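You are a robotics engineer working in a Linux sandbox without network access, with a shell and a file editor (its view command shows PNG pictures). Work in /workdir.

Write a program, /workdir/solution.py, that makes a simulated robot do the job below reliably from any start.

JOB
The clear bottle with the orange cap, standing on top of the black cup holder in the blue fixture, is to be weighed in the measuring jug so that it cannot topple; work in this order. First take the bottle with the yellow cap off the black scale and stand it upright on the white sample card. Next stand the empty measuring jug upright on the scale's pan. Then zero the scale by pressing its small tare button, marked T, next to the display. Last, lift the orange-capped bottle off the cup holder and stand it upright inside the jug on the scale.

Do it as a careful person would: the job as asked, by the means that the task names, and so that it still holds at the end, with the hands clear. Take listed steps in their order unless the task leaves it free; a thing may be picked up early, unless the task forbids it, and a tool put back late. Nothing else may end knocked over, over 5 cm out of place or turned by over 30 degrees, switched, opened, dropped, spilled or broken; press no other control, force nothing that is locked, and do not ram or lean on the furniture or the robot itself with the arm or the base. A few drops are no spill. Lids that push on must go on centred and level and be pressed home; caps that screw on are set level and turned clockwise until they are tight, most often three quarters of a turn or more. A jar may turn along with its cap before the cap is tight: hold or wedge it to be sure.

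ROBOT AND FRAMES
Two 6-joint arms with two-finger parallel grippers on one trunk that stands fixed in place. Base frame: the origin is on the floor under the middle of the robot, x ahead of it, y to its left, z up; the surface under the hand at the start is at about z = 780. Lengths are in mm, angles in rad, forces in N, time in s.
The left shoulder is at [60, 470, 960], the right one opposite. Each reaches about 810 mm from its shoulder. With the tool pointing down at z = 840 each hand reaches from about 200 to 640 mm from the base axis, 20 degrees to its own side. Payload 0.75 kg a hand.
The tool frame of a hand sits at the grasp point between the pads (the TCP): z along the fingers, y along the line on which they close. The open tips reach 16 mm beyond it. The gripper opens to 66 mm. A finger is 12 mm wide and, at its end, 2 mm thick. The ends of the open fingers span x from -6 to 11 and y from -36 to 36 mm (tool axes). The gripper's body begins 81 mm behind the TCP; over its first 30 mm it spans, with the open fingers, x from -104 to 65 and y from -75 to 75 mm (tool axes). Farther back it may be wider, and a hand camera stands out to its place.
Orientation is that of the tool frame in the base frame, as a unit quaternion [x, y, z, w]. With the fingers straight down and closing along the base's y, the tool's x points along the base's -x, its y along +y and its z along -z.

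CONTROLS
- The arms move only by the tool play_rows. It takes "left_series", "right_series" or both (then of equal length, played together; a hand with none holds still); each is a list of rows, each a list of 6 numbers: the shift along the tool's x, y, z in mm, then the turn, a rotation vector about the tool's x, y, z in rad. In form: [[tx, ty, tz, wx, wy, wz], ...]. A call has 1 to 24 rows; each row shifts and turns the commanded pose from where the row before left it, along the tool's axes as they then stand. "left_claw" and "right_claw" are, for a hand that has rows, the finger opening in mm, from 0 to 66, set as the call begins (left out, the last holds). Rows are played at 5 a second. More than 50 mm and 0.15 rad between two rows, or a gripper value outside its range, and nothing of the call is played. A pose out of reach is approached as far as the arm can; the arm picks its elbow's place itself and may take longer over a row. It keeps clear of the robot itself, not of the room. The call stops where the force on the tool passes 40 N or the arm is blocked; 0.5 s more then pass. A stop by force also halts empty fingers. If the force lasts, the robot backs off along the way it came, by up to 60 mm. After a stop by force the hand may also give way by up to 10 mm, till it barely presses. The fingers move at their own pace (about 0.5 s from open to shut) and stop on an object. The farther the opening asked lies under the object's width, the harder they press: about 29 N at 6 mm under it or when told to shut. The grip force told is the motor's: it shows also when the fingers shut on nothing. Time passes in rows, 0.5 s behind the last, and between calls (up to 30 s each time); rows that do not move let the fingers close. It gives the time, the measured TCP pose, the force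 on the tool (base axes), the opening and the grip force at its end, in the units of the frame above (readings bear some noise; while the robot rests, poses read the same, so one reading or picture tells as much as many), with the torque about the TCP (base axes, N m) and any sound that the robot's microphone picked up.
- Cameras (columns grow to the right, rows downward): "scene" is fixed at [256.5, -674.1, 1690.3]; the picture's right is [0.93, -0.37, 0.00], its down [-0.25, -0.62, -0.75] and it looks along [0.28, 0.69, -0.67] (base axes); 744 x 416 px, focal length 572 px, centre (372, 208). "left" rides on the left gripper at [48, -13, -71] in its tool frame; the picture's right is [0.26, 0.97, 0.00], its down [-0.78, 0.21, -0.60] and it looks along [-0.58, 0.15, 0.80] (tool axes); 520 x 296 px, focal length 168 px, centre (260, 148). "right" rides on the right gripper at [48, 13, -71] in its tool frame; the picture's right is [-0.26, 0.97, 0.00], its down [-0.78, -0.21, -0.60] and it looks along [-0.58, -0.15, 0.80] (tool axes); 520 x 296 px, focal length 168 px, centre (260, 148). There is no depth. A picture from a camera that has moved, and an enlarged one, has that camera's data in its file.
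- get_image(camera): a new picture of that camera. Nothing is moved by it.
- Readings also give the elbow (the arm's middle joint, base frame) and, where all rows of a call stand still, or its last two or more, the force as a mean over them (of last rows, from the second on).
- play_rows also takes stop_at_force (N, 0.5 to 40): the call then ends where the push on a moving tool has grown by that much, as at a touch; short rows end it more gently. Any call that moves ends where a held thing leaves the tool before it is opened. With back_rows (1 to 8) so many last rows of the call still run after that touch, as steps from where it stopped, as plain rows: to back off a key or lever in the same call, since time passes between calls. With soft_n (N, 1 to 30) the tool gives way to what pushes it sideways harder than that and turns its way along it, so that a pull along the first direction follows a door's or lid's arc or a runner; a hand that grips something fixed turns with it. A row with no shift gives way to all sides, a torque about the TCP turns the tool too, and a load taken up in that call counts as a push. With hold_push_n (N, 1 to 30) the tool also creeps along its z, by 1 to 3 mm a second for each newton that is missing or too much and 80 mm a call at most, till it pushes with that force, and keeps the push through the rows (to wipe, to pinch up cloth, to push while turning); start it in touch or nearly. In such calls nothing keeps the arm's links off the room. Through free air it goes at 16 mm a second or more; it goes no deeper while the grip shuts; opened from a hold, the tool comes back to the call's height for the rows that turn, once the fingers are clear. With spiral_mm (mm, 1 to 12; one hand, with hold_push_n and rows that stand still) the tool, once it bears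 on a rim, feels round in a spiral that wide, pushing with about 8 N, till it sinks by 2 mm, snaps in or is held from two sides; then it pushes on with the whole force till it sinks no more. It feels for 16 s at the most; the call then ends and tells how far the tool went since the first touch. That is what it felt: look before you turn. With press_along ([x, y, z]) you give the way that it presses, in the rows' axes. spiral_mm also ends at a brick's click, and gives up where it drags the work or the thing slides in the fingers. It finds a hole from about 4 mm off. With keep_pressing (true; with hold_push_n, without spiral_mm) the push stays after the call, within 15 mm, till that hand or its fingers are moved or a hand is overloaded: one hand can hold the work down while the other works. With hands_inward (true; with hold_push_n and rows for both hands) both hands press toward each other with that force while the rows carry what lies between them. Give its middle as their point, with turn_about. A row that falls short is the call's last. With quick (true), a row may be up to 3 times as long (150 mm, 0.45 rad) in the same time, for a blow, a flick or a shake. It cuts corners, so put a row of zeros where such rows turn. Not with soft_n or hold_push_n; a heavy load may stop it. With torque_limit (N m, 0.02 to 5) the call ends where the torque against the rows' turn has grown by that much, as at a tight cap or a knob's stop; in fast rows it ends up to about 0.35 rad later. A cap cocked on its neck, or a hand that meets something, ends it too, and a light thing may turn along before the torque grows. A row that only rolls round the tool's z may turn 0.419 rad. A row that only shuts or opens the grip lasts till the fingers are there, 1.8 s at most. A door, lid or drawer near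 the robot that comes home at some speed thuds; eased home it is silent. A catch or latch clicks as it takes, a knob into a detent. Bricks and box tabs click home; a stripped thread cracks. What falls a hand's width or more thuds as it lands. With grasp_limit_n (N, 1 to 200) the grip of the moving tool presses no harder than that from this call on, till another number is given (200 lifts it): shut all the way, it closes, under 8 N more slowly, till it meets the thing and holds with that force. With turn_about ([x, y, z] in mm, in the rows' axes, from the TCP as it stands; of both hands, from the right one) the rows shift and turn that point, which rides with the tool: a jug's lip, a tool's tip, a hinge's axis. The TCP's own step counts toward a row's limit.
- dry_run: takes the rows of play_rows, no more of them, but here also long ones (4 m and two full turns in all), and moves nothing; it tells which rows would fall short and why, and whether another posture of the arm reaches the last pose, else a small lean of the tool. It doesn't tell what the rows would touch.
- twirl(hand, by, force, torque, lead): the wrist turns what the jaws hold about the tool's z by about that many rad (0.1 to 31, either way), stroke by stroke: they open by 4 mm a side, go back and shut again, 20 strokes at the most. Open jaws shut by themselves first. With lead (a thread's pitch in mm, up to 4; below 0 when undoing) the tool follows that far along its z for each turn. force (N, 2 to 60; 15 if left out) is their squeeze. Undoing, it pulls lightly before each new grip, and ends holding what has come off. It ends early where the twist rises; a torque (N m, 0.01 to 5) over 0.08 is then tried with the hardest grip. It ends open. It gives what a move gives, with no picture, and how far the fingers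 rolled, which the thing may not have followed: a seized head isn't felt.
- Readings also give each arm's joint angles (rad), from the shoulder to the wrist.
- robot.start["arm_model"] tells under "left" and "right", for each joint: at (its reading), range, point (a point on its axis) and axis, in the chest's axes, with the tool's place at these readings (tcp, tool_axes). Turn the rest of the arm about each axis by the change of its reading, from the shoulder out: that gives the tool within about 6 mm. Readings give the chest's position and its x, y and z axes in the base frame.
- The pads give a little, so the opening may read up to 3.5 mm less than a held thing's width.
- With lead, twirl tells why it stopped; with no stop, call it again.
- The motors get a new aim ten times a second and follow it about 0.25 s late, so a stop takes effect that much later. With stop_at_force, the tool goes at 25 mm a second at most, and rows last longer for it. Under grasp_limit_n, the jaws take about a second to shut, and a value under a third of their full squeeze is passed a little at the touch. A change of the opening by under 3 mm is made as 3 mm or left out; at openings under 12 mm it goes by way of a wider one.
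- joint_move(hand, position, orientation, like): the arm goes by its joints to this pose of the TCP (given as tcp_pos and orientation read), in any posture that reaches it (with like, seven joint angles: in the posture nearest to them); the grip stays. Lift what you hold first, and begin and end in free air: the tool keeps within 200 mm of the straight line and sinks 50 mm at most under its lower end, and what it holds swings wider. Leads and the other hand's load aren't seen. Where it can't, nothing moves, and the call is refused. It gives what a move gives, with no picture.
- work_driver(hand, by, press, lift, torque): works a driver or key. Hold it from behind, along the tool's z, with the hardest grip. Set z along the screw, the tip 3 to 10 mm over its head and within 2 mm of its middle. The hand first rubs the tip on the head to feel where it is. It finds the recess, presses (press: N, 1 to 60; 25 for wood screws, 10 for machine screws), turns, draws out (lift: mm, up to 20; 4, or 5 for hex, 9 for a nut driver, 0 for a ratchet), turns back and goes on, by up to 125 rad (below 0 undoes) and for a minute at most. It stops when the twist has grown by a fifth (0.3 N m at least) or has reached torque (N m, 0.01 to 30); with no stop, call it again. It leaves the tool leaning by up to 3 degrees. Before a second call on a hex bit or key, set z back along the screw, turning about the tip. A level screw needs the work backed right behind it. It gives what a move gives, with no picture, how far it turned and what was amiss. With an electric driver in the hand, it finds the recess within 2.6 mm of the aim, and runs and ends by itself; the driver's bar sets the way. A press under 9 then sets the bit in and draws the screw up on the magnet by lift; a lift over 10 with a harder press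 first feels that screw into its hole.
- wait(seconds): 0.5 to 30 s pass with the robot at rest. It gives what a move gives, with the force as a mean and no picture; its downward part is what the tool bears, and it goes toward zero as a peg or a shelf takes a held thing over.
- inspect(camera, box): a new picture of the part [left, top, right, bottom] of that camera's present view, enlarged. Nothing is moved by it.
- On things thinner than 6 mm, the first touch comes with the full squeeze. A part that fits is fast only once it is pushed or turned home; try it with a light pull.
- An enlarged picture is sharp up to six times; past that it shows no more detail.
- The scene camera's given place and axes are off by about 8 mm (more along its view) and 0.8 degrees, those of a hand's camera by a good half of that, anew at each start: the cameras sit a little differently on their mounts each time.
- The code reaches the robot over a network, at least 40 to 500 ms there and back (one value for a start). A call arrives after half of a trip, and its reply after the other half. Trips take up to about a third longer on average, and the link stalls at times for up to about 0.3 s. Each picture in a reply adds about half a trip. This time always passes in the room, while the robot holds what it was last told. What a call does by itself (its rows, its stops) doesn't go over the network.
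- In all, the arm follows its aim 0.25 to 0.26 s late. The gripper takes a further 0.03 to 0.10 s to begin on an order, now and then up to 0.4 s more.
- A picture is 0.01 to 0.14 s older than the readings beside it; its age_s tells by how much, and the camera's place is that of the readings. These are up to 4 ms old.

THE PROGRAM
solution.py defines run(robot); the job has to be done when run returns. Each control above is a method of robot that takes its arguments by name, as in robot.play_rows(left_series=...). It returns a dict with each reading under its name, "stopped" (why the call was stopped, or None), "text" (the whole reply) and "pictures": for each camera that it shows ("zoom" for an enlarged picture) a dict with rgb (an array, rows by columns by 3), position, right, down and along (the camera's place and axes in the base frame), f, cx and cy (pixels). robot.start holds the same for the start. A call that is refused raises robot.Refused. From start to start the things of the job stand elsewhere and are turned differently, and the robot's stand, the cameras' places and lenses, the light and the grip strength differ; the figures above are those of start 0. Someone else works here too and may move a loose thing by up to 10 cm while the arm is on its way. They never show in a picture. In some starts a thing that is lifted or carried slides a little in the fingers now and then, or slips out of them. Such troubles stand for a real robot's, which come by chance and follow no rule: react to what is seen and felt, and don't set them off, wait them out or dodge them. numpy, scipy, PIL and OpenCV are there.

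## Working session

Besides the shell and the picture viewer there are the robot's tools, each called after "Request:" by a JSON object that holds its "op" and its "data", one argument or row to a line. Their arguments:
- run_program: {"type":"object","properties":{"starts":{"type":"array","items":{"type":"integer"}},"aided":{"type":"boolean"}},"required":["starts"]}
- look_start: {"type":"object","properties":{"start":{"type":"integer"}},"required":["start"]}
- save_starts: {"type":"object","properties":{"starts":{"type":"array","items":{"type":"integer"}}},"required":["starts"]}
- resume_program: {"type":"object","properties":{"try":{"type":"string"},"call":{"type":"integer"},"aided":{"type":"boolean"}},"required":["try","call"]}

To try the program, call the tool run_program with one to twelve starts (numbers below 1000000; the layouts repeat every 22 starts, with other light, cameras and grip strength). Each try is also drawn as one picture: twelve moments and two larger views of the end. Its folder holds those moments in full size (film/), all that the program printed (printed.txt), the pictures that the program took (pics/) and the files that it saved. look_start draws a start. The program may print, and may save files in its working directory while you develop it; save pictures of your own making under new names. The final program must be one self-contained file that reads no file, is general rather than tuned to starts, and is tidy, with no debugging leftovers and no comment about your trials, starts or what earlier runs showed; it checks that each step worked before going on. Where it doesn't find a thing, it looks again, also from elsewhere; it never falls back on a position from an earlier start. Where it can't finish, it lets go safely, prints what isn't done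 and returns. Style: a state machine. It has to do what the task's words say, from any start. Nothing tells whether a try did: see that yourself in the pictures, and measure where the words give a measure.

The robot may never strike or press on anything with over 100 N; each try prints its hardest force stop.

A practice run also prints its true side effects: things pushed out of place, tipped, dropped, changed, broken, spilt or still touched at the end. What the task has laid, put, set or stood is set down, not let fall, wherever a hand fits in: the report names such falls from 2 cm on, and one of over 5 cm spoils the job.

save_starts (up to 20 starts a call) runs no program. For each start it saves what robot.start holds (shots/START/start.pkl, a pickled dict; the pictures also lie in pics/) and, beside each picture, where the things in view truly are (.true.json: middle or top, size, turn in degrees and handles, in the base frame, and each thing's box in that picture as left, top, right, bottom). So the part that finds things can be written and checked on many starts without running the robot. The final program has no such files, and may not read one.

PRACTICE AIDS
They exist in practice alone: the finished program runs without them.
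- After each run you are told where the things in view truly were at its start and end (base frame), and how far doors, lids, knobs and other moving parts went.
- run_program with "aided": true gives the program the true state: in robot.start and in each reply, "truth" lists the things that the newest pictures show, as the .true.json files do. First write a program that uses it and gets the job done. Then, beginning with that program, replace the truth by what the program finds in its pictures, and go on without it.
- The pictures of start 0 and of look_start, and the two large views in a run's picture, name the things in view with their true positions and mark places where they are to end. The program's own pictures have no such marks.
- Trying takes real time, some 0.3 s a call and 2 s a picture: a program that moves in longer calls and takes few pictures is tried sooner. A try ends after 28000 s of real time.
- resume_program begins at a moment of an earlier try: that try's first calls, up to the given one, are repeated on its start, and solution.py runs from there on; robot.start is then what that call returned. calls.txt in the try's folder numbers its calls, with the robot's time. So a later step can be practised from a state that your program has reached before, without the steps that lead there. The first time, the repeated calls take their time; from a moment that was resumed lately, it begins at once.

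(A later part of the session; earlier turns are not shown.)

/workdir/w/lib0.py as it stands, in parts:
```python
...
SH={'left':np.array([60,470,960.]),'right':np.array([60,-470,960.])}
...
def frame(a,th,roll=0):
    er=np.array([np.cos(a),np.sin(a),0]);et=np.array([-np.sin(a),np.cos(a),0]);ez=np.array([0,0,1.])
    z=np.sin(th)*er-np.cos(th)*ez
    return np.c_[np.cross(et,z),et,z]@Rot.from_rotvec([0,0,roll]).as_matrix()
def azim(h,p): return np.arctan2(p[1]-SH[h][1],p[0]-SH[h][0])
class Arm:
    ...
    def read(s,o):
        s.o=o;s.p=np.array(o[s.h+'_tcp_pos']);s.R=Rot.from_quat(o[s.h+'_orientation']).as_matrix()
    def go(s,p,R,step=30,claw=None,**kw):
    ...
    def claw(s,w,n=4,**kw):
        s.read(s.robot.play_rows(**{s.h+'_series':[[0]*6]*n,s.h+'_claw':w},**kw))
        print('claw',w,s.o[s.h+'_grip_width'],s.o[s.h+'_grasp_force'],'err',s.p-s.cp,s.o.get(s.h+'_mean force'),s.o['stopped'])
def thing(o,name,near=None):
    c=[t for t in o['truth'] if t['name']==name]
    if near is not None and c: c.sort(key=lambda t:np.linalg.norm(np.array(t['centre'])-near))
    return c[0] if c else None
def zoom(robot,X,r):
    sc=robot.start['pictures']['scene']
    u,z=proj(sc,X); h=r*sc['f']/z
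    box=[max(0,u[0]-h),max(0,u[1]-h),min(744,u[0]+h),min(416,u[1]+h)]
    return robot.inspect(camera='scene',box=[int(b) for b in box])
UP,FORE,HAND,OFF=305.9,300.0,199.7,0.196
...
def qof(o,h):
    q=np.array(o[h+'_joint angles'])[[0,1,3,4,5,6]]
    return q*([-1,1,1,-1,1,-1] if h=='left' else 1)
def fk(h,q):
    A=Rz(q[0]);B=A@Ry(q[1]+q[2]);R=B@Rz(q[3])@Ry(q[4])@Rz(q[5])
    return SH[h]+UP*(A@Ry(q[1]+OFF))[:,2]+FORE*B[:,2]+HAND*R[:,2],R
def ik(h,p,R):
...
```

```bash
cd /workdir
for s in 23 3 19 6; do echo $s; grep -v claw runs/005_start$s/printed.txt | cut -c1-200 | sed 's/F \[.*\] w/w/' | awk 'NR>=6 && NR<=18'; done
```

```text
23
left t 12.9 cmd [ 295.9   86.8 1180. ] err [  2.9  -7.4 -11.6] rot [ 1.4  0.3 -0.1] w 39.1 32.7 q [1.026, -0.117, 0.0, 1.527, -0.012, 0.972, 0.005]
left t 14.9 cmd [ 378.6  242.  1225.9] err [ 1.9 -4.4 -7.1] rot [ 1.2  0.9 -0.2] w 39.1 33.0 q [0.628, -0.539, 0.0, 2.161, -0.157, 0.019, 0.152]
left t 17.2 cmd [ 385.9  245.5 1221.6] err [-1.8 -2.3 -0.2] rot [ 0.3 -0.2  0.5] w 39.1 33.7 q [0.609, -0.541, 0.0, 2.169, -0.195, -0.012, 0.188]
left t 18.0 cmd [ 368.6  288.5 1210.3] err [ 15.6 -45.1  10.9] rot [-19.4 -31.3  -4.6] w 39.1 33.1 q [0.609, -0.541, 0.0, 2.169, -0.206, -0.012, 0.194]
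left t 19.9 cmd [ 373.   282.6 1209. ] err [ 14.2 -42.   10.3] rot [-19.4 -30.8  -4.7] w 39.1 33.7 q [0.609, -0.527, 0.0, 2.162, -0.264, -0.012, 0.255]
left t 20.6 cmd [ 412.   304.7 1182.2] err [-24.1 -64.7  37.4] rot [-22.3 -39.6  -9.6] w 39.1 32.8 q [0.609, -0.524, 0.0, 2.161, -0.286, -0.012, 0.276]
left t 22.4 cmd [ 405.7  302.6 1182.3] err [-18.2 -63.1  37.8] rot [-22.4 -39.4  -9.8] w 39.1 32.7 q [0.613, -0.524, 0.0, 2.159, -0.291, -0.012, 0.281]
left t 24.6 cmd [ 357.6  159.2 1162.9] err [-37.1 -58.4  53.2] rot [-22.2 -39.3  -9.9] w 39.1 32.9 q [1.004, -0.333, 0.0, 2.091, 0.438, -0.255, -0.702]
left t 26.3 cmd [ 359.4  176.2 1154. ] err [-28.2 -66.6  57.9] rot [-22.7 -39.3  -9.9] w 39.1 33.0 q [0.948, -0.333, 0.0, 2.11, 0.185, -0.26, -0.445]
left t 28.4 cmd [ 465.5    6.3 1153.2] err [-99.8 -52.2 170.1] rot [-21.7 -40.1 -10.2] w 39.1 33.4 q [1.07, 0.161, 0.0, 1.253, 1.663, -0.105, -1.998]
left t 30.1 cmd [ 461.4   -6.9 1154.5] err [-103.5  -50.8  171.1] rot [-22.1 -39.5 -10.2] w 39.1 32.6 q [1.1, 0.187, 0.0, 1.208, 1.791, -0.134, -2.121]
left t 32.1 cmd [ 447.5  120.3 1170.8] err [-68.3 -65.  109.3] rot [-21.  -38.2 -10.3] w 39.1 33.2 q [0.89, 0.003, 0.0, 1.831, -0.093, -0.784, -0.155]
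left t 33.9 cmd [ 439.9  119.5 1171.6] err [-65.5 -62.5 104.9] rot [-21.  -38.4 -10.2] w 39.1 33.1 q [0.897, -0.007, 0.0, 1.857, -0.082, -0.801, -0.169]
3
right t 12.1 cmd [ 391.6 -165.8 1180. ] err [  2.8   2.8 -16.9] rot [-1.7  1.3 -0.1] w 40.3 32.8 q [0.749, -0.126, 0.0, 1.548, -0.014, 0.972, 0.007]
right t 14.3 cmd [ 364.5 -252.  1225.9] err [ 1.6  4.9 -5.4] rot [-0.9  0.6  0.2] w 40.3 33.1 q [0.632, -0.6, 0.0, 2.197, -0.171, 0.04, 0.164]
right t 16.4 cmd [ 371.8 -248.5 1221.6] err [-2.8  0.8  0.3] rot [-0.4 -0.3  0.1] w 40.3 32.7 q [0.625, -0.595, 0.0, 2.201, -0.173, 0.009, 0.164]
right t 18.3 cmd [ 365.7 -290.2 1210.3] err [-2.9  0.8 -2.5] rot [-0.4 -0.4  0.2] w 40.3 32.7 q [0.545, -0.496, 0.0, 1.789, -0.014, 0.965, 0.007]
right t 20.4 cmd [ 370.1 -296.1 1209. ] err [-3.3  1.  -1.4] rot [-0.5 -0.1  0.2] w 40.3 32.5 q [0.511, -0.492, 0.0, 1.784, 0.017, 0.97, -0.033]
right t 21.6 cmd [ 397.4 -311.5 1182.2] err [-3.1  1.3 -2.2] rot [-0.2 -0.1  0.4] w 40.3 33.4 q [0.449, -0.375, 0.0, 1.717, -0.005, 1.072, 0.0]
right t 23.7 cmd [ 391.2 -313.6 1182.3] err [ 3.7  2.3 -2.8] rot [-0.3  0.3 -0. ] w 40.3 32.9 q [0.447, -0.374, 0.0, 1.714, -0.007, 1.079, 0.007]
right t 25.7 cmd [ 532.  -259.7 1226.9] err [-2.4  1.4 -2.9] rot [-0.4  0.3  0.1] w 40.3 32.6 q [0.426, 0.14, 0.0, 1.026, -0.007, 1.208, 0.003]
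right t 27.8 cmd [ 516.9 -261.1 1223.6] err [  7.5   3.1 -13.2] rot [-1.   1.7 -0.1] w 40.3 33.1 q [0.433, 0.119, 0.0, 1.091, -0.012, 1.187, 0.01]
right t 29.9 cmd [ 476.2 -334.5 1159.3] err [13.3 18.4  6. ] rot [-4.3 10.2  1.6] w 40.3 33.1 q [0.346, -0.307, 0.0, 2.07, -0.279, 0.017, 0.265]
right t 32.0 cmd [ 467.3 -337.5 1175.6] err [15.5 16.5  0.2] rot [-4.5 10.6  1. ] w 40.3 33.2 q [0.346, -0.339, 0.0, 2.058, -0.215, 0.068, 0.199]
right t 33.9 cmd [ 542.  -357.7 1197.4] err [12.5 20.3  2.6] rot [-3.9  9.3  1.7] w 40.3 32.4 q [0.272, 0.037, 0.0, 1.286, -0.03, 0.963, 0.003]
right t 36.0 cmd [ 541.5 -365.2 1196.6] err [15.1 21.1  3.6] rot [-3.9  9.7  1.6] w 40.3 33.4 q [0.253, 0.04, 0.0, 1.279, -0.014, 0.972, -0.016]
19
right t 11.2 cmd [ 434.1 -219.9 1180. ] err [-3.3 -1.6 -1.7] rot [ 0.   0.  -0.1] w 39.6 33.5 q [0.592, -0.162, 0.0, 1.553, -0.002, 0.969, 0.003]
right t 13.2 cmd [ 364.5 -252.  1225.9] err [ 3.6  1.1 -4.8] rot [-0.7  0.8 -0.2] w 39.6 32.7 q [0.62, -0.604, 0.0, 2.199, -0.037, 0.04, 0.033]
right t 15.0 cmd [ 371.8 -248.5 1221.6] err [-3.2 -1.6  2.1] rot [ 0.  -0.2 -0.2] w 39.6 32.7 q [0.62, -0.6, 0.0, 2.203, -0.037, 0.009, 0.033]
right t 16.8 cmd [ 365.7 -290.2 1210.3] err [-4.3 -0.6  0. ] rot [ 0.3 -0.2  0.2] w 39.6 32.4 q [0.538, -0.503, 0.0, 1.787, -0.002, 0.969, 0.003]
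right t 18.6 cmd [ 370.1 -296.1 1209. ] err [-4.2 -0.9  0.6] rot [ 0.1 -0.1  0.1] w 39.6 33.3 q [0.499, -0.497, 0.0, 1.784, 0.031, 0.972, -0.04]
right t 19.6 cmd [ 397.4 -311.5 1182.2] err [-3.1 -0.6  0.5] rot [ 0.2 -0.4  0.5] w 39.6 32.9 q [0.438, -0.38, 0.0, 1.716, 0.007, 1.072, -0.01]
right t 21.4 cmd [ 391.2 -313.6 1182.3] err [ 3.3  1.1 -1.9] rot [-0.   0.2  0.1] w 39.6 32.9 q [0.438, -0.375, 0.0, 1.714, 0.003, 1.077, -0.003]
right t 23.2 cmd [ 532.  -259.7 1226.9] err [-2.6 -0.9 -0.4] rot [0.  0.3 0.4] w 39.6 32.8 q [0.417, 0.136, 0.0, 1.025, 0.007, 1.208, -0.005]
right t 25.0 cmd [ 516.9 -261.1 1223.6] err [  8.5   2.  -12.9] rot [-0.6  1.7  0.1] w 39.6 33.2 q [0.426, 0.119, 0.0, 1.087, -0.002, 1.189, 0.005]
right t 27.0 cmd [ 476.2 -334.5 1159.3] err [13.  16.9  6.8] rot [-3.6 10.3  1.5] w 39.6 32.6 q [0.342, -0.309, 0.0, 2.073, -0.206, 0.012, 0.202]
right t 28.9 cmd [ 467.3 -337.5 1175.6] err [15.2 17.2  0.1] rot [-3.9 10.9  1.1] w 39.6 32.8 q [0.346, -0.339, 0.0, 2.058, -0.159, 0.068, 0.155]
right t 30.5 cmd [ 542.  -357.7 1197.4] err [11.7 18.6  3.5] rot [-3.3  9.   1.4] w 39.6 33.4 q [0.267, 0.026, 0.0, 1.3, -0.024, 0.951, 0.009]
right t 32.3 cmd [ 541.5 -365.2 1196.6] err [14.4 19.3  4.8] rot [-3.1  9.3  1.2] w 39.6 32.6 q [0.246, 0.031, 0.0, 1.292, -0.005, 0.958, -0.01]
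6
left t 10.9 cmd [ 338.9  116.8 1180. ] err [ 3.5 -2.3 -6.6] rot [ 0.6  0.3 -0.1] w 39.8 23.2 q [0.899, -0.134, 0.0, 1.534, 0.002, 0.97, -0.005]
left t 12.9 cmd [ 378.6  242.  1225.9] err [ 0.2 -0.5 -3.3] rot [0.5 1.  0. ] w 39.8 23.2 q [0.623, -0.553, 0.0, 2.161, -0.073, 0.03, 0.075]
left t 14.8 cmd [ 385.9  245.5 1221.6] err [-7.5 -3.   0.8] rot [0.5 0.8 0.1] w 39.8 22.8 q [0.621, -0.557, 0.0, 2.166, -0.08, 0.023, 0.08]
left t 16.6 cmd [ 368.6  288.5 1210.3] err [-12.6  -0.6   2.7] rot [-0.6 -0.2  0.1] w 39.8 23.5 q [0.564, -0.51, 0.0, 1.785, -0.026, 0.977, 0.04]
left t 18.4 cmd [ 373.   282.6 1209. ] err [-12.1  -0.    2. ] rot [-0.2  0.4  0.1] w 39.8 22.9 q [0.572, -0.483, 0.0, 1.766, -0.033, 0.983, 0.051]
left t 19.4 cmd [ 412.   304.7 1182.2] err [-10.1  -0.7   3.8] rot [-0.6 -0.1 -0.2] w 39.8 22.4 q [0.454, -0.344, 0.0, 1.674, -0.002, 1.079, 0.016]
left t 21.2 cmd [ 405.7  302.6 1182.3] err [-4.8 -1.5  3.1] rot [-0.5  0.1 -0.1] w 39.8 22.8 q [0.464, -0.34, 0.0, 1.67, -0.009, 1.082, 0.026]
left t 23.0 cmd [ 357.6  159.2 1162.9] err [-8.4 -1.4  6.8] rot [-0.3 -0.1  0.6] w 39.8 23.0 q [0.838, -0.279, 0.0, 1.738, -0.04, 0.812, 0.056]
left t 24.8 cmd [ 359.4  176.2 1154. ] err [-4.8 -8.8 -3.5] rot [0.7 1.  0.1] w 39.8 22.9 q [0.794, -0.284, 0.0, 1.794, 0.014, 0.784, -0.016]
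left t 26.8 cmd [ 465.5    6.3 1153.2] err [-8.1 -0.2  2.9] rot [0.4 0.3 0.5] w 39.6 23.5 q [0.869, 0.309, 0.0, 1.127, -0.028, 0.731, 0.033]
left t 28.6 cmd [ 461.4   -6.9 1154.5] err [-6.9 -1.1  3.4] rot [0.3 0.4 0.1] w 39.6 22.8 q [0.892, 0.349, 0.0, 1.059, -0.047, 0.759, 0.058]
left t 30.2 cmd [ 447.5  120.3 1170.8] err [-4.7 -7.2 -7.4] rot [1.2 1.5 0. ] w 39.6 22.9 q [0.759, -0.084, 0.0, 1.836, -0.414, 0.059, 0.421]
left t 32.0 cmd [ 439.9  119.5 1171.6] err [-2.5 -5.6 -5.7] rot [ 0.6  1.3 -0.2] w 39.6 23.2 q [0.768, -0.101, 0.0, 1.852, -0.546, 0.054, 0.557]
```

```bash
cd /workdir; cat >> w/lib0.py <<'E'
def like(h,q):
    q=q*([-1,1,1,-1,1,-1] if h=='left' else 1)
    return [float(x) for x in (q[0],q[1],0,q[2],q[3],q[4],q[5])]
LOG=[]
def say(*a):
    open('log.txt','a').write(' '.join(str(x) for x in a)+'\n')
print=say
def jm(A,p,R):
    q=ik(A.h,p,R);t=A.o['time']
    A.read(A.robot.joint_move(hand=A.h,position=[float(x) for x in p],orientation=[float(x) for x in Rot.from_matrix(R).as_quat()],like=like(A.h,q)))
    A.cp=np.array(p,float);A.cR=R
    say('jm dt',round(A.o['time']-t,1),'err',A.p-p,'dq',np.round(1000*(qof(A.o,A.h)-q)),'q5',round(q[4],2),'fk',fk(A.h,qof(A.o,A.h))[0]-A.p,A.o['stopped'])
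E
cat w/lib0.py > solution.py; cat >> solution.py <<'E'
def run(robot):
    s=robot.start
    Y=np.array(thing(s,'spare bottle with the yellow cap')['centre'])+[0,0,90]
    h='left' if Y[1]>-100 else 'right'
    A=Arm(robot,h)
    a=azim(h,Y);R=frame(a,np.radians(45))
    jm(A,Y-R[:,2]*120+[0,0,30],R);say(A.o['text'])
    jm(A,Y-R[:,2]*40,R)
    A.go(A.cp+(Y-A.p),R,step=15)
    A.claw(0)
    log=[]
    robot.get_image(camera='scene')
    def rep():
        o=A.o
        b=thing(o,'spare bottle with the yellow cap');c=thing(o,'bottle cap',A.p)
        log.append(dict(h=h,cp=A.cp.copy(),cR=A.cR.copy(),p=A.p,R=A.R,q=qof(o,h),b=b,c=c,F=o[h+'_force'],T=o[h+'_torque']))
    A.go(A.cp+[0,0,40],R,step=15);rep()
    A.go(A.cp+[0,0,100],R);rep()
    sg=1 if h=='right' else -1
    rng=np.random.default_rng(1)
    jm(A,SH[h]*[1,1,0]+[450*np.cos(a),450*np.sin(a),1180],R);rep()
    k=0
    while k<30:
        az=np.radians(rng.uniform(15,60))*sg;th=np.radians(rng.uniform(0,92));r=rng.uniform(350,640 if h=='left' else 520)
        p=SH[h]*[1,1,0]+[r*np.cos(az),r*np.sin(az),rng.uniform(1170,1230)]
        R=frame(az,th,rng.uniform(-.5,.5) if k>20 else 0)
        q=ik(h,p,R)
        if q is None or q[2]<.7 or q[4]>2.1: continue
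        k+=1
        jm(A,p,R);rep();A.claw(0,2);rep()
        p=p+rng.normal(size=3)*8
        jm(A,p,frame(azim(h,p),th));rep()
    pickle.dump(log,open('log.pkl','wb'))
    az=sg*.6
    P=lambda r,z,az:SH[h]*[1,1,0]+[r*np.cos(az),r*np.sin(az),z]
    jm(A,P(500,1200,az),frame(az,.8))
    for k in range(3):
        A.go(P(500,1200,az),frame(az,1.57));say(A.o['text'][:150],A.o['text'][-300:])
        A.go(P(500,1200,az),frame(az,.8))
    A.go(P(900,1200,az),frame(az,.8));say(A.o['text'],A.o.keys())
E
```

```text
(no output)
```

Request:
{"op": "run_program", "data": {
  "starts": [23,3],
  "aided": true
}}

```text
start 23: the program ran to its end; ended at 132 s after 106 calls; force stops 0; side effects: spare is still touched; spare/cap is still touched; picture: runs/006_start23/film.png
truly, at the start (base frame, mm): spare bottle with the yellow cap middle [398.0, -79.0, 893.0], turned -90.0 degrees; test card top [702.0, 154.0, 782.0], turned 50.0 degrees; measuring jug middle [404.0, 172.0, 852.0], turned -23.0 degrees; bench scale pan top [398.0, -79.0, 798.0], turned -90.0 degrees; bench scale tare button middle [294.0, -134.0, 799.0], slid to -0.0 (shut 0.0, open 2.0); plastic bottle middle [749.0, -339.0, 1111.0], turned -122.0 degrees; clamp lever middle [624.0, -345.0, 954.0], turned to 0.0 degrees (shut 0.0, open 75.0); bottle cap middle [650.0, 611.0, 1000.0], turned -60.0 degrees; front hold-down finger middle [696.0, -370.0, 1019.0], turned to 0.0 degrees (shut 0.0, open 80.0); bottle cap middle [398.0, -79.0, 983.0], turned -90.0 degrees; black star knob middle [669.0, -326.0, 960.0], turned to 0.0 degrees (shut 0.0, open 270.0); hex key middle [520.0, -560.0, 782.0], turned -70.0 degrees
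truly, at the end (base frame, mm): spare bottle with the yellow cap middle [570.0, 124.0, 1075.0], turned -68.0 degrees; test card top [702.0, 154.0, 782.0], turned 50.0 degrees; measuring jug middle [404.0, 172.0, 852.0], turned -23.0 degrees; bench scale pan top [398.0, -79.0, 798.0], turned -90.0 degrees; bench scale tare button middle [294.0, -134.0, 799.0], slid to -0.0 (shut 0.0, open 2.0); plastic bottle middle [749.0, -339.0, 1111.0], turned -122.0 degrees; bottle cap middle [577.0, 126.0, 1165.0], turned -68.0 degrees; test card middle [702.0, 154.0, 781.0], turned 54.0 degrees; clamp lever middle [624.0, -345.0, 954.0], turned to 0.0 degrees (shut 0.0, open 75.0); front hold-down finger middle [696.0, -370.0, 1019.0], turned to 0.0 degrees (shut 0.0, open 80.0); black star knob middle [669.0, -326.0, 960.0], turned to 0.0 degrees (shut 0.0, open 270.0); hex key middle [520.0, -560.0, 782.0], turned -70.0 degrees
truly, parts that move: bench scale tare button slides from 0 (shut) to 2 (open) mm: -0 at the start, -0 to -0 on the way, -0 at the end; clamp lever turns from 0 (shut) to 75 (open) degrees: 0 at the start, 0 to 0 on the way, 0 at the end; front hold-down finger turns from 0 (shut) to 80 (open) degrees: 0 at the start, 0 to 0 on the way, 0 at the end; black star knob turns from 0 (shut) to 270 (open) degrees: 0 at the start, 0 to 0 on the way, 0 at the end; front probe tip slides from 0 (shut) to 4 (open) mm: 3.2 at the start, 3.2 to 3.2 on the way, 3.2 at the end

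start 3: the program ran to its end; ended at 153 s after 106 calls; force stops 0; side effects: spare is still touched; spare/cap is still touched; picture: runs/006_start3/film.png
truly, at the start (base frame, mm): spare bottle with the yellow cap middle [398.0, -160.0, 893.0], turned -90.0 degrees; test card top [653.0, 239.0, 782.0], turned 48.0 degrees; measuring jug middle [320.0, 103.0, 852.0], turned -20.0 degrees; bench scale pan top [398.0, -160.0, 798.0], turned -90.0 degrees; bench scale tare button middle [294.0, -215.0, 799.0], slid to -0.0 (shut 0.0, open 2.0); plastic bottle middle [779.0, -402.0, 1111.0], turned -66.0 degrees; bottle cap middle [398.0, -160.0, 983.0], turned -90.0 degrees; bottle cap middle [650.0, 530.0, 1000.0], turned -60.0 degrees; clamp lever middle [624.0, -395.0, 954.0], turned to 0.0 degrees (shut 0.0, open 75.0); front hold-down finger middle [696.0, -420.0, 1019.0], turned to 0.0 degrees (shut 0.0, open 80.0); black star knob middle [669.0, -376.0, 960.0], turned to 0.0 degrees (shut 0.0, open 270.0); tall bottle middle [650.0, 530.0, 893.0], turned -60.0 degrees
truly, at the end (base frame, mm): spare bottle with the yellow cap middle [578.0, -113.0, 1125.0], turned -96.0 degrees; test card top [653.0, 239.0, 782.0], turned 48.0 degrees; measuring jug middle [320.0, 103.0, 852.0], turned -20.0 degrees; bench scale pan top [398.0, -160.0, 798.0], turned -90.0 degrees; plastic bottle middle [779.0, -402.0, 1111.0], turned -66.0 degrees; bottle cap middle [573.0, -115.0, 1214.0], turned -96.0 degrees; bottle cap middle [779.0, -402.0, 1201.0], turned -66.0 degrees; left probe tip middle [814.0, -271.0, 1008.0], slid to 3.0 (shut 0.0, open 4.0); black star knob middle [669.0, -376.0, 960.0], turned to 0.0 degrees (shut 0.0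, open 270.0); front hold-down finger middle [696.0, -420.0, 1019.0], turned to 0.0 degrees (shut 0.0, open 80.0); bottle cap middle [650.0, 530.0, 1000.0], turned -60.0 degrees; twin cup holder middle [815.0, -393.0, 969.0], turned -129.0 degrees; tall bottle middle [650.0, 530.0, 893.0], turned -60.0 degrees
truly, parts that move: bench scale tare button slides from 0 (shut) to 2 (open) mm: -0 at the start, -0 to -0 on the way, -0 at the end; clamp lever turns from 0 (shut) to 75 (open) degrees: 0 at the start, 0 to 0 on the way, 0 at the end; front hold-down finger turns from 0 (shut) to 80 (open) degrees: 0 at the start, 0 to 0 on the way, 0 at the end; black star knob turns from 0 (shut) to 270 (open) degrees: 0 at the start, 0 to 0 on the way, 0 at the end; front probe tip slides from 0 (shut) to 4 (open) mm: 3.2 at the start, 3.2 to 3.2 on the way, 3.2 at the end; rear hold-down finger turns from 0 (shut) to 80 (open) degrees: -0 at the start, -0 to -0 on the way, -0 at the end; left probe tip slides from 0 (shut) to 4 (open) mm: 3 at the start, 3 to 3 on the way, 3 at the end
```

```bash
cd /workdir/runs/006_start23; grep -E "^jm" log.txt | head -22; grep -vE "^(jm|claw|right_|chest|left_(or|to|g|e|f|j|t))" log.txt | tail -22 | cut -c1-400
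```

```text
jm dt 2.0 err [-0.1  3.5 -9.4] dq [ 3.  2. 18. -2.  4.  3.] q5 0.78 fk [-0.3 -0.2 -0. ] None
jm dt 1.1 err [ -0.3   4.6 -10.4] dq [ 5.  4. 17. -3.  5.  5.] q5 0.6 fk [ 0.5  0.1 -0.1] None
jm dt 1.9 err [  2.9  -5.4 -15.4] dq [-2. 31.  1.  2.  4.  0.] q5 0.97 fk [-0.3  0.1  0. ] None
jm dt 1.9 err [  4.   -4.6 -10.7] dq [-3. 23. -0.  0. 12.  3.] q5 0.01 fk [-0.1 -0.  -0.7] None
jm dt 0.9 err [ 0.7 -2.3 -6.5] dq [-4.  8.  4.  0.  5. -2.] q5 -0.01 fk [-0.1  0.   0.4] None
jm dt 1.8 err [-0.7 -0.7 -6.4] dq [-3. -2. 18.  2. -6. -0.] q5 0.98 fk [-0.   0.3  0.2] None
jm dt 0.8 err [-1.   1.7 -7.7] dq [-2. -1. 16.  9.  8. -7.] q5 0.97 fk [-0.3  0.1 -0.1] None
jm dt 1.0 err [-1.9 -1.2 -6.3] dq [-4. -4. 21.  0. -9.  3.] q5 1.11 fk [0.2 0.3 0. ] None
jm dt 0.8 err [ 3.8 -0.2 -7. ] dq [ 2. 16.  2.  3.  2. -2.] q5 1.11 fk [-0.3 -0.  -0.1] None
jm dt 1.1 err [ 1.4  2.5 -1.6] dq [11.  0.  1. -9.  7.  9.] q5 0.85 fk [ 0.5  0.4 -0.2] None
jm dt 0.8 err [  2.8  -4.5 -12.5] dq [-4. 31. -6.  2. 13.  3.] q5 0.82 fk [-0.2 -0.4  0. ] None
jm dt 1.6 err [  0.8   1.8 -12.5] dq [ 3.  6. 16. -2. 12.  5.] q5 0.79 fk [-0.3 -0.1 -0.5] None
jm dt 0.8 err [  2.3   0.6 -10.8] dq [ 2.  7. 13.  5.  0. -2.] q5 0.81 fk [-0.   0.1  0.1] None
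jm dt 1.7 err [  5.   -6.  -20.3] dq [-3. 37. -6.  9. 17. -9.] q5 0.07 fk [-0.2 -0.1  0.9] None
jm dt 0.8 err [  6.7  -4.  -20.1] dq [  4.  36.   2.  21.   4. -21.] q5 0.07 fk [ 0.2  0.4 -0.1] None
jm dt 1.3 err [ -0.   -2.2 -10.9] dq [ -2.   5.  13. -16.   6.  19.] q5 0.24 fk [-0.   0.   0.5] None
jm dt 0.8 err [  9.3  -1.6 -23.7] dq [ 3. 37. -0. -3.  7.  2.] q5 0.24 fk [-0.1  0.3  0.4] None
jm dt 1.3 err [  1.9   0.9 -11. ] dq [ 3.  9. 13.  2.  1. -2.] q5 0.49 fk [ 0.1 -0.2 -0.8] None
jm dt 0.8 err [  3.6  -1.7 -19.3] dq [  0.  21.  14.  12.   2. -12.] q5 0.5 fk [-0.  -0.1 -0.5] None
jm dt 1.6 err [ 3.8 -4.6 -7.6] dq [-6. 22.  2.  3. -6. -3.] q5 0.88 fk [ 0.1 -0.2 -0.1] None
jm dt 0.8 err [ 0.9  0.4 -8.2] dq [ 0.  6. 10.  7.  6. -5.] q5 0.87 fk [0.1 0.3 0.6] None
jm dt 1.1 err [-2.7 -0.7 -9.4] dq [-2. -3. 21. -3.  6.  9.] q5 0.73 fk [-0.3  0.4  0. ] None
time: 2.0
left t 4.3 cmd [398.3 -83.6 993.4] err [ -0.6   3.7 -11. ] rot [ 0.8  0.5 -0.1] F [-9.4, 17.2, -3.6] w 66.0 0.0 q [1.021, 0.569, 0.0, 1.185, 0.0, 0.621, -0.002]
left t 7.1 cmd [ 398.3  -83.6 1033.4] err [ -0.1   1.2 -21.1] rot [ 1.6  1.  -0. ] F [-7.4, 11.2, -6.3] w 39.1 33.0 q [1.023, 0.571, 0.0, 1.075, -0.003, 0.745, 0.002]
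left t 8.5 cmd [ 398.3  -83.6 1133.4] err [  0.1   0.2 -11.6] rot [ 0.9  0.5 -0.1] F [-13.0, 22.9, -12.3] w 39.1 33.1 q [1.023, 0.646, 0.0, 0.579, -0.002, 1.152, 0.0]
left t 119.8 cmd [ 472.7  187.7 1200. ] err [  4.9  -3.5 -15.3] rot [1.5 1.8 0.2] F [9.5, -5.9, 2.8] w 39.4 33.0 q [0.602, -0.145, 0.0, 1.96, 0.024, -0.199, -0.028]
time: 119.8
left joints allow a turn about the tool's z of: [3.142, -3.142]
left t 121.8 cmd [ 472.7  187.7 1200. ] err [-0.4  0.2 -8.8] rot [ 0.2  0.6 -0.1] F [-11.6, 8.4, -11.7] w 39.4 33.0 q [0.599, 0.026, 0.0, 1.297, 0.003, 1.031, -0.003]
left t 123.9 cmd [ 472.7  187.7 1200. ] err [  5.   -3.7 -15.6] rot [ 1.1  1.9 -0. ] F [9.2, -7.7, 2.9] w 39.4 33.2 q [0.6, -0.145, 0.0, 1.962, 0.0, -0.206, 0.002]
time: 123.9
left joints allow a turn about the tool's z of: [3.142, -3.142]
left t 125.9 cmd [ 472.7  187.7 1200. ] err [-0.2  1.  -8.2] rot [0.6 0.5 0.2] F [-11.0, 8.1, -10.8] w 39.8 32.9 q [0.6, 0.026, 0.0, 1.293, -0.005, 1.037, 0.002]
left t 128.0 cmd [ 472.7  187.7 1200. ] err [  4.7  -3.9 -14.8] rot [1.  1.7 0.2] F [7.8, -7.9, 3.3] w 39.8 33.1 q [0.604, -0.147, 0.0, 1.963, 0.028, -0.209, -0.026]
time: 128.0
left joints allow a turn about the tool's z of: [3.142, -3.142]
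left t 130.1 cmd [ 472.7  187.7 1200. ] err [ 0.3  0.9 -8. ] rot [0.7 0.7 0.1] F [-10.9, 7.1, -10.7] w 39.8 33.4 q [0.6, 0.03, 0.0, 1.288, -0.003, 1.04, 0.0]
left t 131.7 cmd [ 802.8  -38.2 1200. ] err [-230.9  159.6  -10.4] rot [0.6 0.7 0.1] F [-8.8, 6.4, -5.0] w 39.8 32.7 q [0.599, 0.677, 0.0, 0.272, -0.002, 1.408, -0.003]
time: 131.7
left hand out of reach, approached as far as the arm can: row 5 (row 5: the arm is stretched; short by 26.0 mm and 0.0 rad)
left joints allow a turn about the tool's z of: [2.967, -2.967]
```

```bash
cd /workdir
cat > w/fiterr.py <<'E'
import sys;sys.path.insert(0,'w')
from lib0 import *
import builtins;print=builtins.print
from scipy.optimize import least_squares
for f in sys.argv[1:]:
    L=pickle.load(open(f,'rb'));h=L[0]['h']
    L=[l for l in L if l['b'] and l['c']]
    C=np.array([l['c']['centre'] for l in L]);B=np.array([l['b']['centre'] for l in L])
    Q=np.array([l['q'] for l in L])
    def grav(q):
        s1=np.sin(q[1]+OFF);s2=np.sin(q[1]+q[2]);R=fk(h,q)[1];s3=np.hypot(R[0,2],R[1,2])*np.sign(np.sin(q[1]+q[2]+q[4]))
        return np.array([s1*.3+s2*.22+s3*.07,s2*.22+s3*.07,s3*.07])
    G=np.array([grav(q) for q in Q])
    def res(x,mode):
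        r=[]
        for q,g,c,b in zip(Q,G,C,B):
            dq=x[:6]*(mode>0)
            if mode>1: dq=dq+np.array([0,x[12]*g[0],x[13]*g[1],0,x[14]*g[2],0])
            p,R=fk(h,q+dq)
            p=p+x[15:18]*(mode==0 or mode>2)
            r+=list(p+R@x[6:9]-c)+list(p+R@x[9:12]-b)
        return np.r_[r,x[:6]*10,x[12:15],x[15:18]*.01]
    print(f,h,len(L))
    for mode in (0,1,2,3):
        s=least_squares(res,np.zeros(18),args=(mode,))
        r=s.fun[:-12].reshape(-1,6)
        print(mode,'rms',r.std(0),'max',abs(r).max(0),'dq',np.degrees(s.x[:6]),'cap',s.x[6:9],'b',s.x[9:12],'g',np.degrees(s.x[12:15]),'t',s.x[15:18])
    # hysteresis
    QC=np.array([ik(h,l['cp'],l['cR']) for l in L])
    dQ=np.diff(QC,axis=0);E=(Q-QC)[1:]
    for j in range(6):
        m=abs(QC[1:,4])>.25
        print(j,[ (round(1000*E[m&k,j].mean()),round(1000*E[m&k,j].std())) if (m&k).any() else None for k in (dQ[:,j]>.04,dQ[:,j]<-.04)],end=' ')
    print()
E
python3 w/fiterr.py runs/006_start23/log.pkl runs/006_start3/log.pkl
```

```text
runs/006_start23/log.pkl left 93
0 rms [1.3 1.5 0.8 1.5 1.8 0.9] max [8.3 5.8 2.2 9.  6.8 3.2] dq [0. 0. 0. 0. 0. 0.] cap [ 2.2  1.3 -2. ] b [64.6 -1.9 62.2] g [ 0. -0. -0.] t [ 6.9  1.6 -0.4]
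1 rms [1.3 1.8 1.5 1.3 1.9 1.6] max [7.5 6.4 3.9 8.2 7.4 3.9] dq [ 0.8  0.4 -0.4 -0.4  1.9 -0. ] cap [-5.6  0.9 -0.5] b [54.6 -2.  65.8] g [0. 0. 0.] t [0. 0. 0.]
2 rms [1.2 1.8 0.6 1.3 1.9 0.7] max [8.  6.  1.4 8.6 7.2 1.6] dq [ 0.7  1.  -2.1 -0.4  1.9 -0. ] cap [-5.1  1.6  0.3] b [55.  -1.2 66.7] g [-1.5  5.   8.4] t [0. 0. 0.]
3 rms [1.2 1.1 0.6 1.2 1.3 0.6] max [7.9 5.4 1.3 8.6 6.6 1.5] dq [ 0.4  0.   0.  -0.8  2.2 -0. ] cap [-5.1 -0.3 -1.6] b [54.9 -2.6 65. ] g [-0.4  0.2  0.1] t [ 7.   1.  -0.3]
0 [(-3, 2), (4, 3)] 1 [(1, 4), (31, 5)] 2 [(0, 2), (18, 6)] 3 [None, None] 4 [(-5, 4), (8, 3)] 5 [(-5, 3), (-2, 7)] 
runs/006_start3/log.pkl right 93
0 rms [2.  2.6 0.8 2.2 2.9 0.7] max [6.2 6.6 1.8 7.4 7.3 1.8] dq [0. 0. 0. 0. 0. 0.] cap [-11.1  -1.9   4.2] b [51.1 -3.4 68.6] g [-0. -0. -0.] t [-8.8 -1.1  2.4]
1 rms [0.7 1.6 2.  0.6 1.5 2. ] max [2.3 3.6 4.3 2.1 4.  4.4] dq [-0.2 -1.6  1.3  2.3 -1.9 -0. ] cap [-5.4 -0.8  5.2] b [59.2 -5.  67.1] g [0. 0. 0.] t [0. 0. 0.]
2 rms [0.7 1.6 0.8 0.6 1.6 0.8] max [2.2 3.7 2.  2.4 3.9 1.9] dq [-0.3 -1.5  3.1  2.4 -1.6  0. ] cap [-4.7 -0.4  1.8] b [59.5 -4.8 64.1] g [ 2.1 -8.5 -1. ] t [0. 0. 0.]
3 rms [0.6 0.7 0.7 0.6 0.7 0.7] max [2.  3.1 1.9 2.6 3.6 1.5] dq [-0.7 -0.1  0.   2.1 -1.9  0. ] cap [-3.5 -0.6  2.8] b [61.3 -4.5 64.4] g [ 0.2 -1.7 -1.9] t [-7.5 -0.7 -1.6]
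0 [(-4, 2), (3, 2)] 1 [(0, 3), (29, 5)] 2 [(-5, 3), (17, 3)] 3 [None, None] 4 [(-2, 4), (14, 4)] 5 [(-8, 4), (3, 4)] 
```

```bash
cd /workdir
cat w/lib0.py > solution.py; cat >> solution.py <<'E'
def run(robot):
    s=robot.start
    pickle.dump(s,open('start.pkl','wb'))
    J=thing(s,'measuring jug');P=np.array(thing(s,'bench scale pan')['top'])
    out=[]
    for X,r in ((J['centre'],110),(P+[-18,0,0],110),(P+[0,0,100],120),(thing(s,'test card')['top'],80),(np.array(thing(s,'plastic bottle')['centre'])+[0,0,20],110)):
        out.append(zoom(robot,X,r)['pictures']['zoom'])
    pickle.dump(out,open('zooms.pkl','wb'))
    J=np.array(J['centre'])
    h='left' if J[1]>50 else 'right'
    A=Arm(robot,h);a=azim(h,J)
    hand=[]
    def shot():
        A.claw(66,3)
        hand.append((h,qof(A.o,h),robot.get_image(camera=h)['pictures'][h],robot.inspect(camera=h,box=[130,0,390,148])['pictures']['zoom']))
    for th,up,back in ((0,170,60),(.3,130,0),(.9,90,150)):
        p=J+[-back*np.cos(a),-back*np.sin(a),up];R=frame(a,th)
        if ik(h,p,R) is not None: jm(A,p,R);shot()
    jm(A,SH[h]+[240,0,200],frame(0,0))
    h='right';A=Arm(robot,h);A.read(robot.wait(seconds=.5))
    B=P+[-104,-55,0];a=azim(h,B)
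    for th,d in ((.5,260),(.5,120),(.5,50)):
        R=frame(a,th);jm(A,B-d*R[:,2],R);shot()
    pickle.dump(hand,open('hand.pkl','wb'))
E
```

```text
(no output)
```

Request:
{"op": "run_program", "data": {
  "starts": [0,8,13,7],
  "aided": true
}}

```text
start 0: the program ran to its end; ended at 22 s after 31 calls; force stops 0; side effects: none; picture: runs/007_start0/film.png
truly, at the start (base frame, mm): spare bottle with the yellow cap middle [398.0, 43.0, 893.0], turned -90.0 degrees; test card top [629.0, 194.0, 782.0], turned -140.0 degrees; measuring jug middle [388.0, 384.0, 852.0], turned 108.0 degrees; bench scale pan top [398.0, 43.0, 798.0], turned -90.0 degrees; bench scale tare button middle [294.0, -12.0, 799.0], slid to -0.0 (shut 0.0, open 2.0); plastic bottle middle [740.0, -281.0, 1111.0], turned 44.0 degrees; bottle cap middle [398.0, 43.0, 983.0], turned -90.0 degrees; clamp lever middle [624.0, -295.0, 954.0], turned to 0.0 degrees (shut 0.0, open 75.0); hex key middle [520.0, -510.0, 782.0], turned -70.0 degrees; brass thumb screw middle [636.0, -302.0, 921.0], turned to 0.0 degrees (shut 0.0, open 360.0); front hold-down finger middle [696.0, -320.0, 1019.0], turned to 0.0 degrees (shut 0.0, open 80.0)
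truly, at the end (base frame, mm): spare bottle with the yellow cap middle [398.0, 43.0, 893.0], turned -90.0 degrees; test card top [629.0, 194.0, 782.0], turned -140.0 degrees; measuring jug middle [388.0, 384.0, 852.0], turned 108.0 degrees; bench scale pan top [398.0, 43.0, 798.0], turned -90.0 degrees; bench scale tare button middle [294.0, -12.0, 799.0], slid to -0.0 (shut 0.0, open 2.0); plastic bottle middle [740.0, -281.0, 1111.0], turned 44.0 degrees; jug top [393.0, 370.0, 784.0], turned 108.0 degrees; bench scale middle [380.0, 43.0, 789.0], turned -90.0 degrees; bottle cap middle [398.0, 43.0, 983.0], turned -90.0 degrees; test card middle [629.0, 194.0, 781.0], turned -136.0 degrees
truly, parts that move: bench scale tare button slides from 0 (shut) to 2 (open) mm: -0 at the start, -0 to -0 on the way, -0 at the end; clamp lever turns from 0 (shut) to 75 (open) degrees: 0 at the start, 0 to 0 on the way, 0 at the end; brass thumb screw turns from 0 (shut) to 360 (open) degrees: 0 at the start, 0 to 0 on the way, 0 at the end; front hold-down finger turns from 0 (shut) to 80 (open) degrees: 0 at the start, 0 to 0 on the way, 0 at the end

start 8: the program ran to its end; ended at 23 s after 31 calls; force stops 0; side effects: none; picture: runs/007_start8/film.png
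truly, at the start (base frame, mm): spare bottle with the yellow cap middle [398.0, -118.0, 893.0], turned -90.0 degrees; test card top [687.0, 143.0, 782.0], turned -41.0 degrees; measuring jug middle [365.0, 236.0, 852.0], turned -12.0 degrees; bench scale pan top [398.0, -118.0, 798.0], turned -90.0 degrees; bench scale tare button middle [294.0, -173.0, 799.0], slid to -0.0 (shut 0.0, open 2.0); plastic bottle middle [731.0, -190.0, 1111.0], turned 175.0 degrees; bottle cap middle [650.0, 572.0, 1000.0], turned -60.0 degrees; bottle cap middle [398.0, -118.0, 983.0], turned -90.0 degrees; hex key middle [520.0, -410.0, 782.0], turned -70.0 degrees
truly, at the end (base frame, mm): spare bottle with the yellow cap middle [398.0, -118.0, 893.0], turned -90.0 degrees; test card top [687.0, 143.0, 782.0], turned -41.0 degrees; measuring jug middle [365.0, 236.0, 852.0], turned -12.0 degrees; bench scale pan top [398.0, -118.0, 798.0], turned -90.0 degrees; bench scale tare button middle [294.0, -173.0, 799.0], slid to -0.0 (shut 0.0, open 2.0); plastic bottle middle [731.0, -190.0, 1111.0], turned 175.0 degrees; bench scale middle [380.0, -118.0, 789.0], turned -90.0 degrees; bottle cap middle [398.0, -118.0, 983.0], turned -90.0 degrees; hex key middle [520.0, -410.0, 782.0], turned -70.0 degrees; clamp lever middle [624.0, -195.0, 954.0], turned to 0.0 degrees (shut 0.0, open 75.0); bottle cap middle [650.0, 572.0, 1000.0], turned -60.0 degrees; black star knob middle [669.0, -176.0, 960.0], turned to 0.0 degrees (shut 0.0, open 270.0)
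truly, parts that move: bench scale tare button slides from 0 (shut) to 2 (open) mm: -0 at the start, -0 to -0 on the way, -0 at the end; clamp lever turns from 0 (shut) to 75 (open) degrees: 0 at the start, 0 to 0 on the way, 0 at the end; black star knob turns from 0 (shut) to 270 (open) degrees: 0 at the start, 0 to 0 on the way, 0 at the end

start 13: the program ran to its end; ended at 34 s after 31 calls; force stops 0; side effects: none; picture: runs/007_start13/film.png
truly, at the start (base frame, mm): spare bottle with the yellow cap middle [398.0, -17.0, 893.0], turned -90.0 degrees; test card top [703.0, 304.0, 782.0], turned -103.0 degrees; measuring jug middle [441.0, 320.0, 852.0], turned -110.0 degrees; bench scale pan top [398.0, -17.0, 798.0], turned -90.0 degrees; bench scale tare button middle [294.0, -72.0, 799.0], slid to -0.0 (shut 0.0, open 2.0); plastic bottle middle [745.0, -248.0, 1111.0], turned -180.0 degrees; hex key middle [520.0, -460.0, 782.0], turned -70.0 degrees; bottle cap middle [650.0, 673.0, 1000.0], turned -60.0 degrees; clamp lever middle [624.0, -245.0, 954.0], turned to 0.0 degrees (shut 0.0, open 75.0)
truly, at the end (base frame, mm): spare bottle with the yellow cap middle [398.0, -17.0, 893.0], turned -90.0 degrees; test card top [703.0, 304.0, 782.0], turned -103.0 degrees; measuring jug middle [441.0, 320.0, 852.0], turned -110.0 degrees; bench scale pan top [398.0, -17.0, 798.0], turned -90.0 degrees; bench scale tare button middle [294.0, -72.0, 799.0], slid to -0.0 (shut 0.0, open 2.0); plastic bottle middle [745.0, -248.0, 1111.0], turned -180.0 degrees; jug top [446.0, 334.0, 784.0], turned -110.0 degrees; bench scale middle [380.0, -17.0, 789.0], turned -90.0 degrees; bottle cap middle [398.0, -17.0, 983.0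], turned -90.0 degrees; clamp lever middle [624.0, -245.0, 954.0], turned to 0.0 degrees (shut 0.0, open 75.0); black star knob middle [669.0, -226.0, 960.0], turned to 0.0 degrees (shut 0.0, open 270.0); bottle cap middle [650.0, 673.0, 1000.0], turned -60.0 degrees; hex key middle [520.0, -460.0, 782.0], turned -70.0 degrees
truly, parts that move: bench scale tare button slides from 0 (shut) to 2 (open) mm: -0 at the start, -0 to -0 on the way, -0 at the end; clamp lever turns from 0 (shut) to 75 (open) degrees: 0 at the start, 0 to 0 on the way, 0 at the end; black star knob turns from 0 (shut) to 270 (open) degrees: 0 at the start, 0 to 0 on the way, 0 at the end; brass thumb screw turns from 0 (shut) to 360 (open) degrees: 0 at the start, 0 to 0 on the way, 0 at the end

start 7: the program ran to its end; ended at 24 s after 31 calls; force stops 0; side effects: none; picture: runs/007_start7/film.png
truly, at the start (base frame, mm): spare bottle with the yellow cap middle [337.0, -130.0, 893.0], turned -90.0 degrees; test card top [501.0, 238.0, 782.0], turned 54.0 degrees; measuring jug middle [303.0, 208.0, 852.0], turned 110.0 degrees; bench scale pan top [337.0, -130.0, 798.0], turned -90.0 degrees; plastic bottle middle [771.0, -307.0, 1111.0], turned -127.0 degrees; bottle cap middle [589.0, 560.0, 1000.0], turned -60.0 degrees; bottle cap middle [337.0, -130.0, 983.0], turned -90.0 degrees; tall bottle middle [589.0, 560.0, 893.0], turned -60.0 degrees; clamp lever middle [624.0, -295.0, 954.0], turned to 0.0 degrees (shut 0.0, open 75.0); hex key middle [520.0, -510.0, 782.0], turned -70.0 degrees; sample bottle two middle [549.0, 680.0, 875.0], turned -98.0 degrees; front hold-down finger middle [696.0, -320.0, 1019.0], turned to 0.0 degrees (shut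 0.0, open 80.0)
truly, at the end (base frame, mm): spare bottle with the yellow cap middle [337.0, -130.0, 893.0], turned -90.0 degrees; test card top [501.0, 238.0, 782.0], turned 54.0 degrees; measuring jug middle [303.0, 208.0, 852.0], turned 110.0 degrees; bench scale pan top [337.0, -130.0, 798.0], turned -90.0 degrees; bench scale tare button middle [233.0, -185.0, 799.0], slid to -0.0 (shut 0.0, open 2.0); plastic bottle middle [771.0, -307.0, 1111.0], turned -127.0 degrees; jug top [308.0, 194.0, 784.0], turned 110.0 degrees; bench scale middle [319.0, -130.0, 789.0], turned -90.0 degrees; bottle cap middle [337.0, -130.0, 983.0], turned -90.0 degrees; bottle cap middle [589.0, 560.0, 1000.0], turned -60.0 degrees; tall bottle middle [589.0, 560.0, 893.0], turned -60.0 degrees; clamp lever middle [624.0, -295.0, 954.0], turned to 0.0 degrees (shut 0.0, open 75.0); hex key middle [520.0, -510.0, 782.0], turned -70.0 degrees
truly, parts that move: clamp lever turns from 0 (shut) to 75 (open) degrees: 0 at the start, 0 to 0 on the way, 0 at the end; front hold-down finger turns from 0 (shut) to 80 (open) degrees: 0 at the start, 0 to 0 on the way, 0 at the end; bench scale tare button slides from 0 (shut) to 2 (open) mm: -0 at the start, -0 to -0 on the way, -0 at the end; front finger sleeve slides from 0 (shut) to 1 (open) mm: 0.1 at the start, 0.1 to 0.1 on the way, 0.1 at the end; brass thumb screw turns from 0 (shut) to 360 (open) degrees: 0 at the start, 0 to 0 on the way, 0 at the end
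```

Request:
{"op": "save_starts", "data": {
  "starts": [40,41,42,43,44,45,46,47,48,49,50,51,52,53,54,55,56,57,58,59]
}}

```text
shots/40: start.pkl, pics/000_scene.true.json, pics/000_right.true.json, pics/000_left.true.json
shots/41: start.pkl, pics/000_scene.true.json, pics/000_right.true.json, pics/000_left.true.json
shots/42: start.pkl, pics/000_scene.true.json, pics/000_right.true.json, pics/000_left.true.json
shots/43: start.pkl, pics/000_scene.true.json, pics/000_right.true.json, pics/000_left.true.json
shots/44: start.pkl, pics/000_scene.true.json, pics/000_right.true.json, pics/000_left.true.json
shots/45: start.pkl, pics/000_scene.true.json, pics/000_right.true.json, pics/000_left.true.json
shots/46: start.pkl, pics/000_scene.true.json, pics/000_right.true.json, pics/000_left.true.json
shots/47: start.pkl, pics/000_scene.true.json, pics/000_right.true.json, pics/000_left.true.json
shots/48: start.pkl, pics/000_scene.true.json, pics/000_right.true.json, pics/000_left.true.json
shots/49: start.pkl, pics/000_scene.true.json, pics/000_right.true.json, pics/000_left.true.json
shots/50: start.pkl, pics/000_scene.true.json, pics/000_right.true.json, pics/000_left.true.json
shots/51: start.pkl, pics/000_scene.true.json, pics/000_right.true.json, pics/000_left.true.json
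shots/52: start.pkl, pics/000_scene.true.json, pics/000_right.true.json, pics/000_left.true.json
shots/53: start.pkl, pics/000_scene.true.json, pics/000_right.true.json, pics/000_left.true.json
shots/54: start.pkl, pics/000_scene.true.json, pics/000_right.true.json, pics/000_left.true.json
shots/55: start.pkl, pics/000_scene.true.json, pics/000_right.true.json, pics/000_left.true.json
shots/56: start.pkl, pics/000_scene.true.json, pics/000_right.true.json, pics/000_left.true.json
shots/57: start.pkl, pics/000_scene.true.json, pics/000_right.true.json, pics/000_left.true.json
shots/58: start.pkl, pics/000_scene.true.json, pics/000_right.true.json, pics/000_left.true.json
shots/59: start.pkl, pics/000_scene.true.json, pics/000_right.true.json, pics/000_left.true.json
```

Request:
{"op": "save_starts", "data": {
  "starts": [60,61,62,63,64,65,66,67,68,69,70,71,72,73,74,75,76,77,78,79]
}}

```text
shots/60: start.pkl, pics/000_scene.true.json, pics/000_right.true.json, pics/000_left.true.json
shots/61: start.pkl, pics/000_scene.true.json, pics/000_right.true.json, pics/000_left.true.json
shots/62: start.pkl, pics/000_scene.true.json, pics/000_right.true.json, pics/000_left.true.json
shots/63: start.pkl, pics/000_scene.true.json, pics/000_right.true.json, pics/000_left.true.json
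shots/64: start.pkl, pics/000_scene.true.json, pics/000_right.true.json, pics/000_left.true.json
shots/65: start.pkl, pics/000_scene.true.json, pics/000_right.true.json, pics/000_left.true.json
shots/66: start.pkl, pics/000_scene.true.json, pics/000_right.true.json, pics/000_left.true.json
shots/67: start.pkl, pics/000_scene.true.json, pics/000_right.true.json, pics/000_left.true.json
shots/68: start.pkl, pics/000_scene.true.json, pics/000_right.true.json, pics/000_left.true.json
shots/69: start.pkl, pics/000_scene.true.json, pics/000_right.true.json, pics/000_left.true.json
shots/70: start.pkl, pics/000_scene.true.json, pics/000_right.true.json, pics/000_left.true.json
shots/71: start.pkl, pics/000_scene.true.json, pics/000_right.true.json, pics/000_left.true.json
shots/72: start.pkl, pics/000_scene.true.json, pics/000_right.true.json, pics/000_left.true.json
shots/73: start.pkl, pics/000_scene.true.json, pics/000_right.true.json, pics/000_left.true.json
shots/74: start.pkl, pics/000_scene.true.json, pics/000_right.true.json, pics/000_left.true.json
shots/75: start.pkl, pics/000_scene.true.json, pics/000_right.true.json, pics/000_left.true.json
shots/76: start.pkl, pics/000_scene.true.json, pics/000_right.true.json, pics/000_left.true.json
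shots/77: start.pkl, pics/000_scene.true.json, pics/000_right.true.json, pics/000_left.true.json
shots/78: start.pkl, pics/000_scene.true.json, pics/000_right.true.json, pics/000_left.true.json
shots/79: start.pkl, pics/000_scene.true.json, pics/000_right.true.json, pics/000_left.true.json
```

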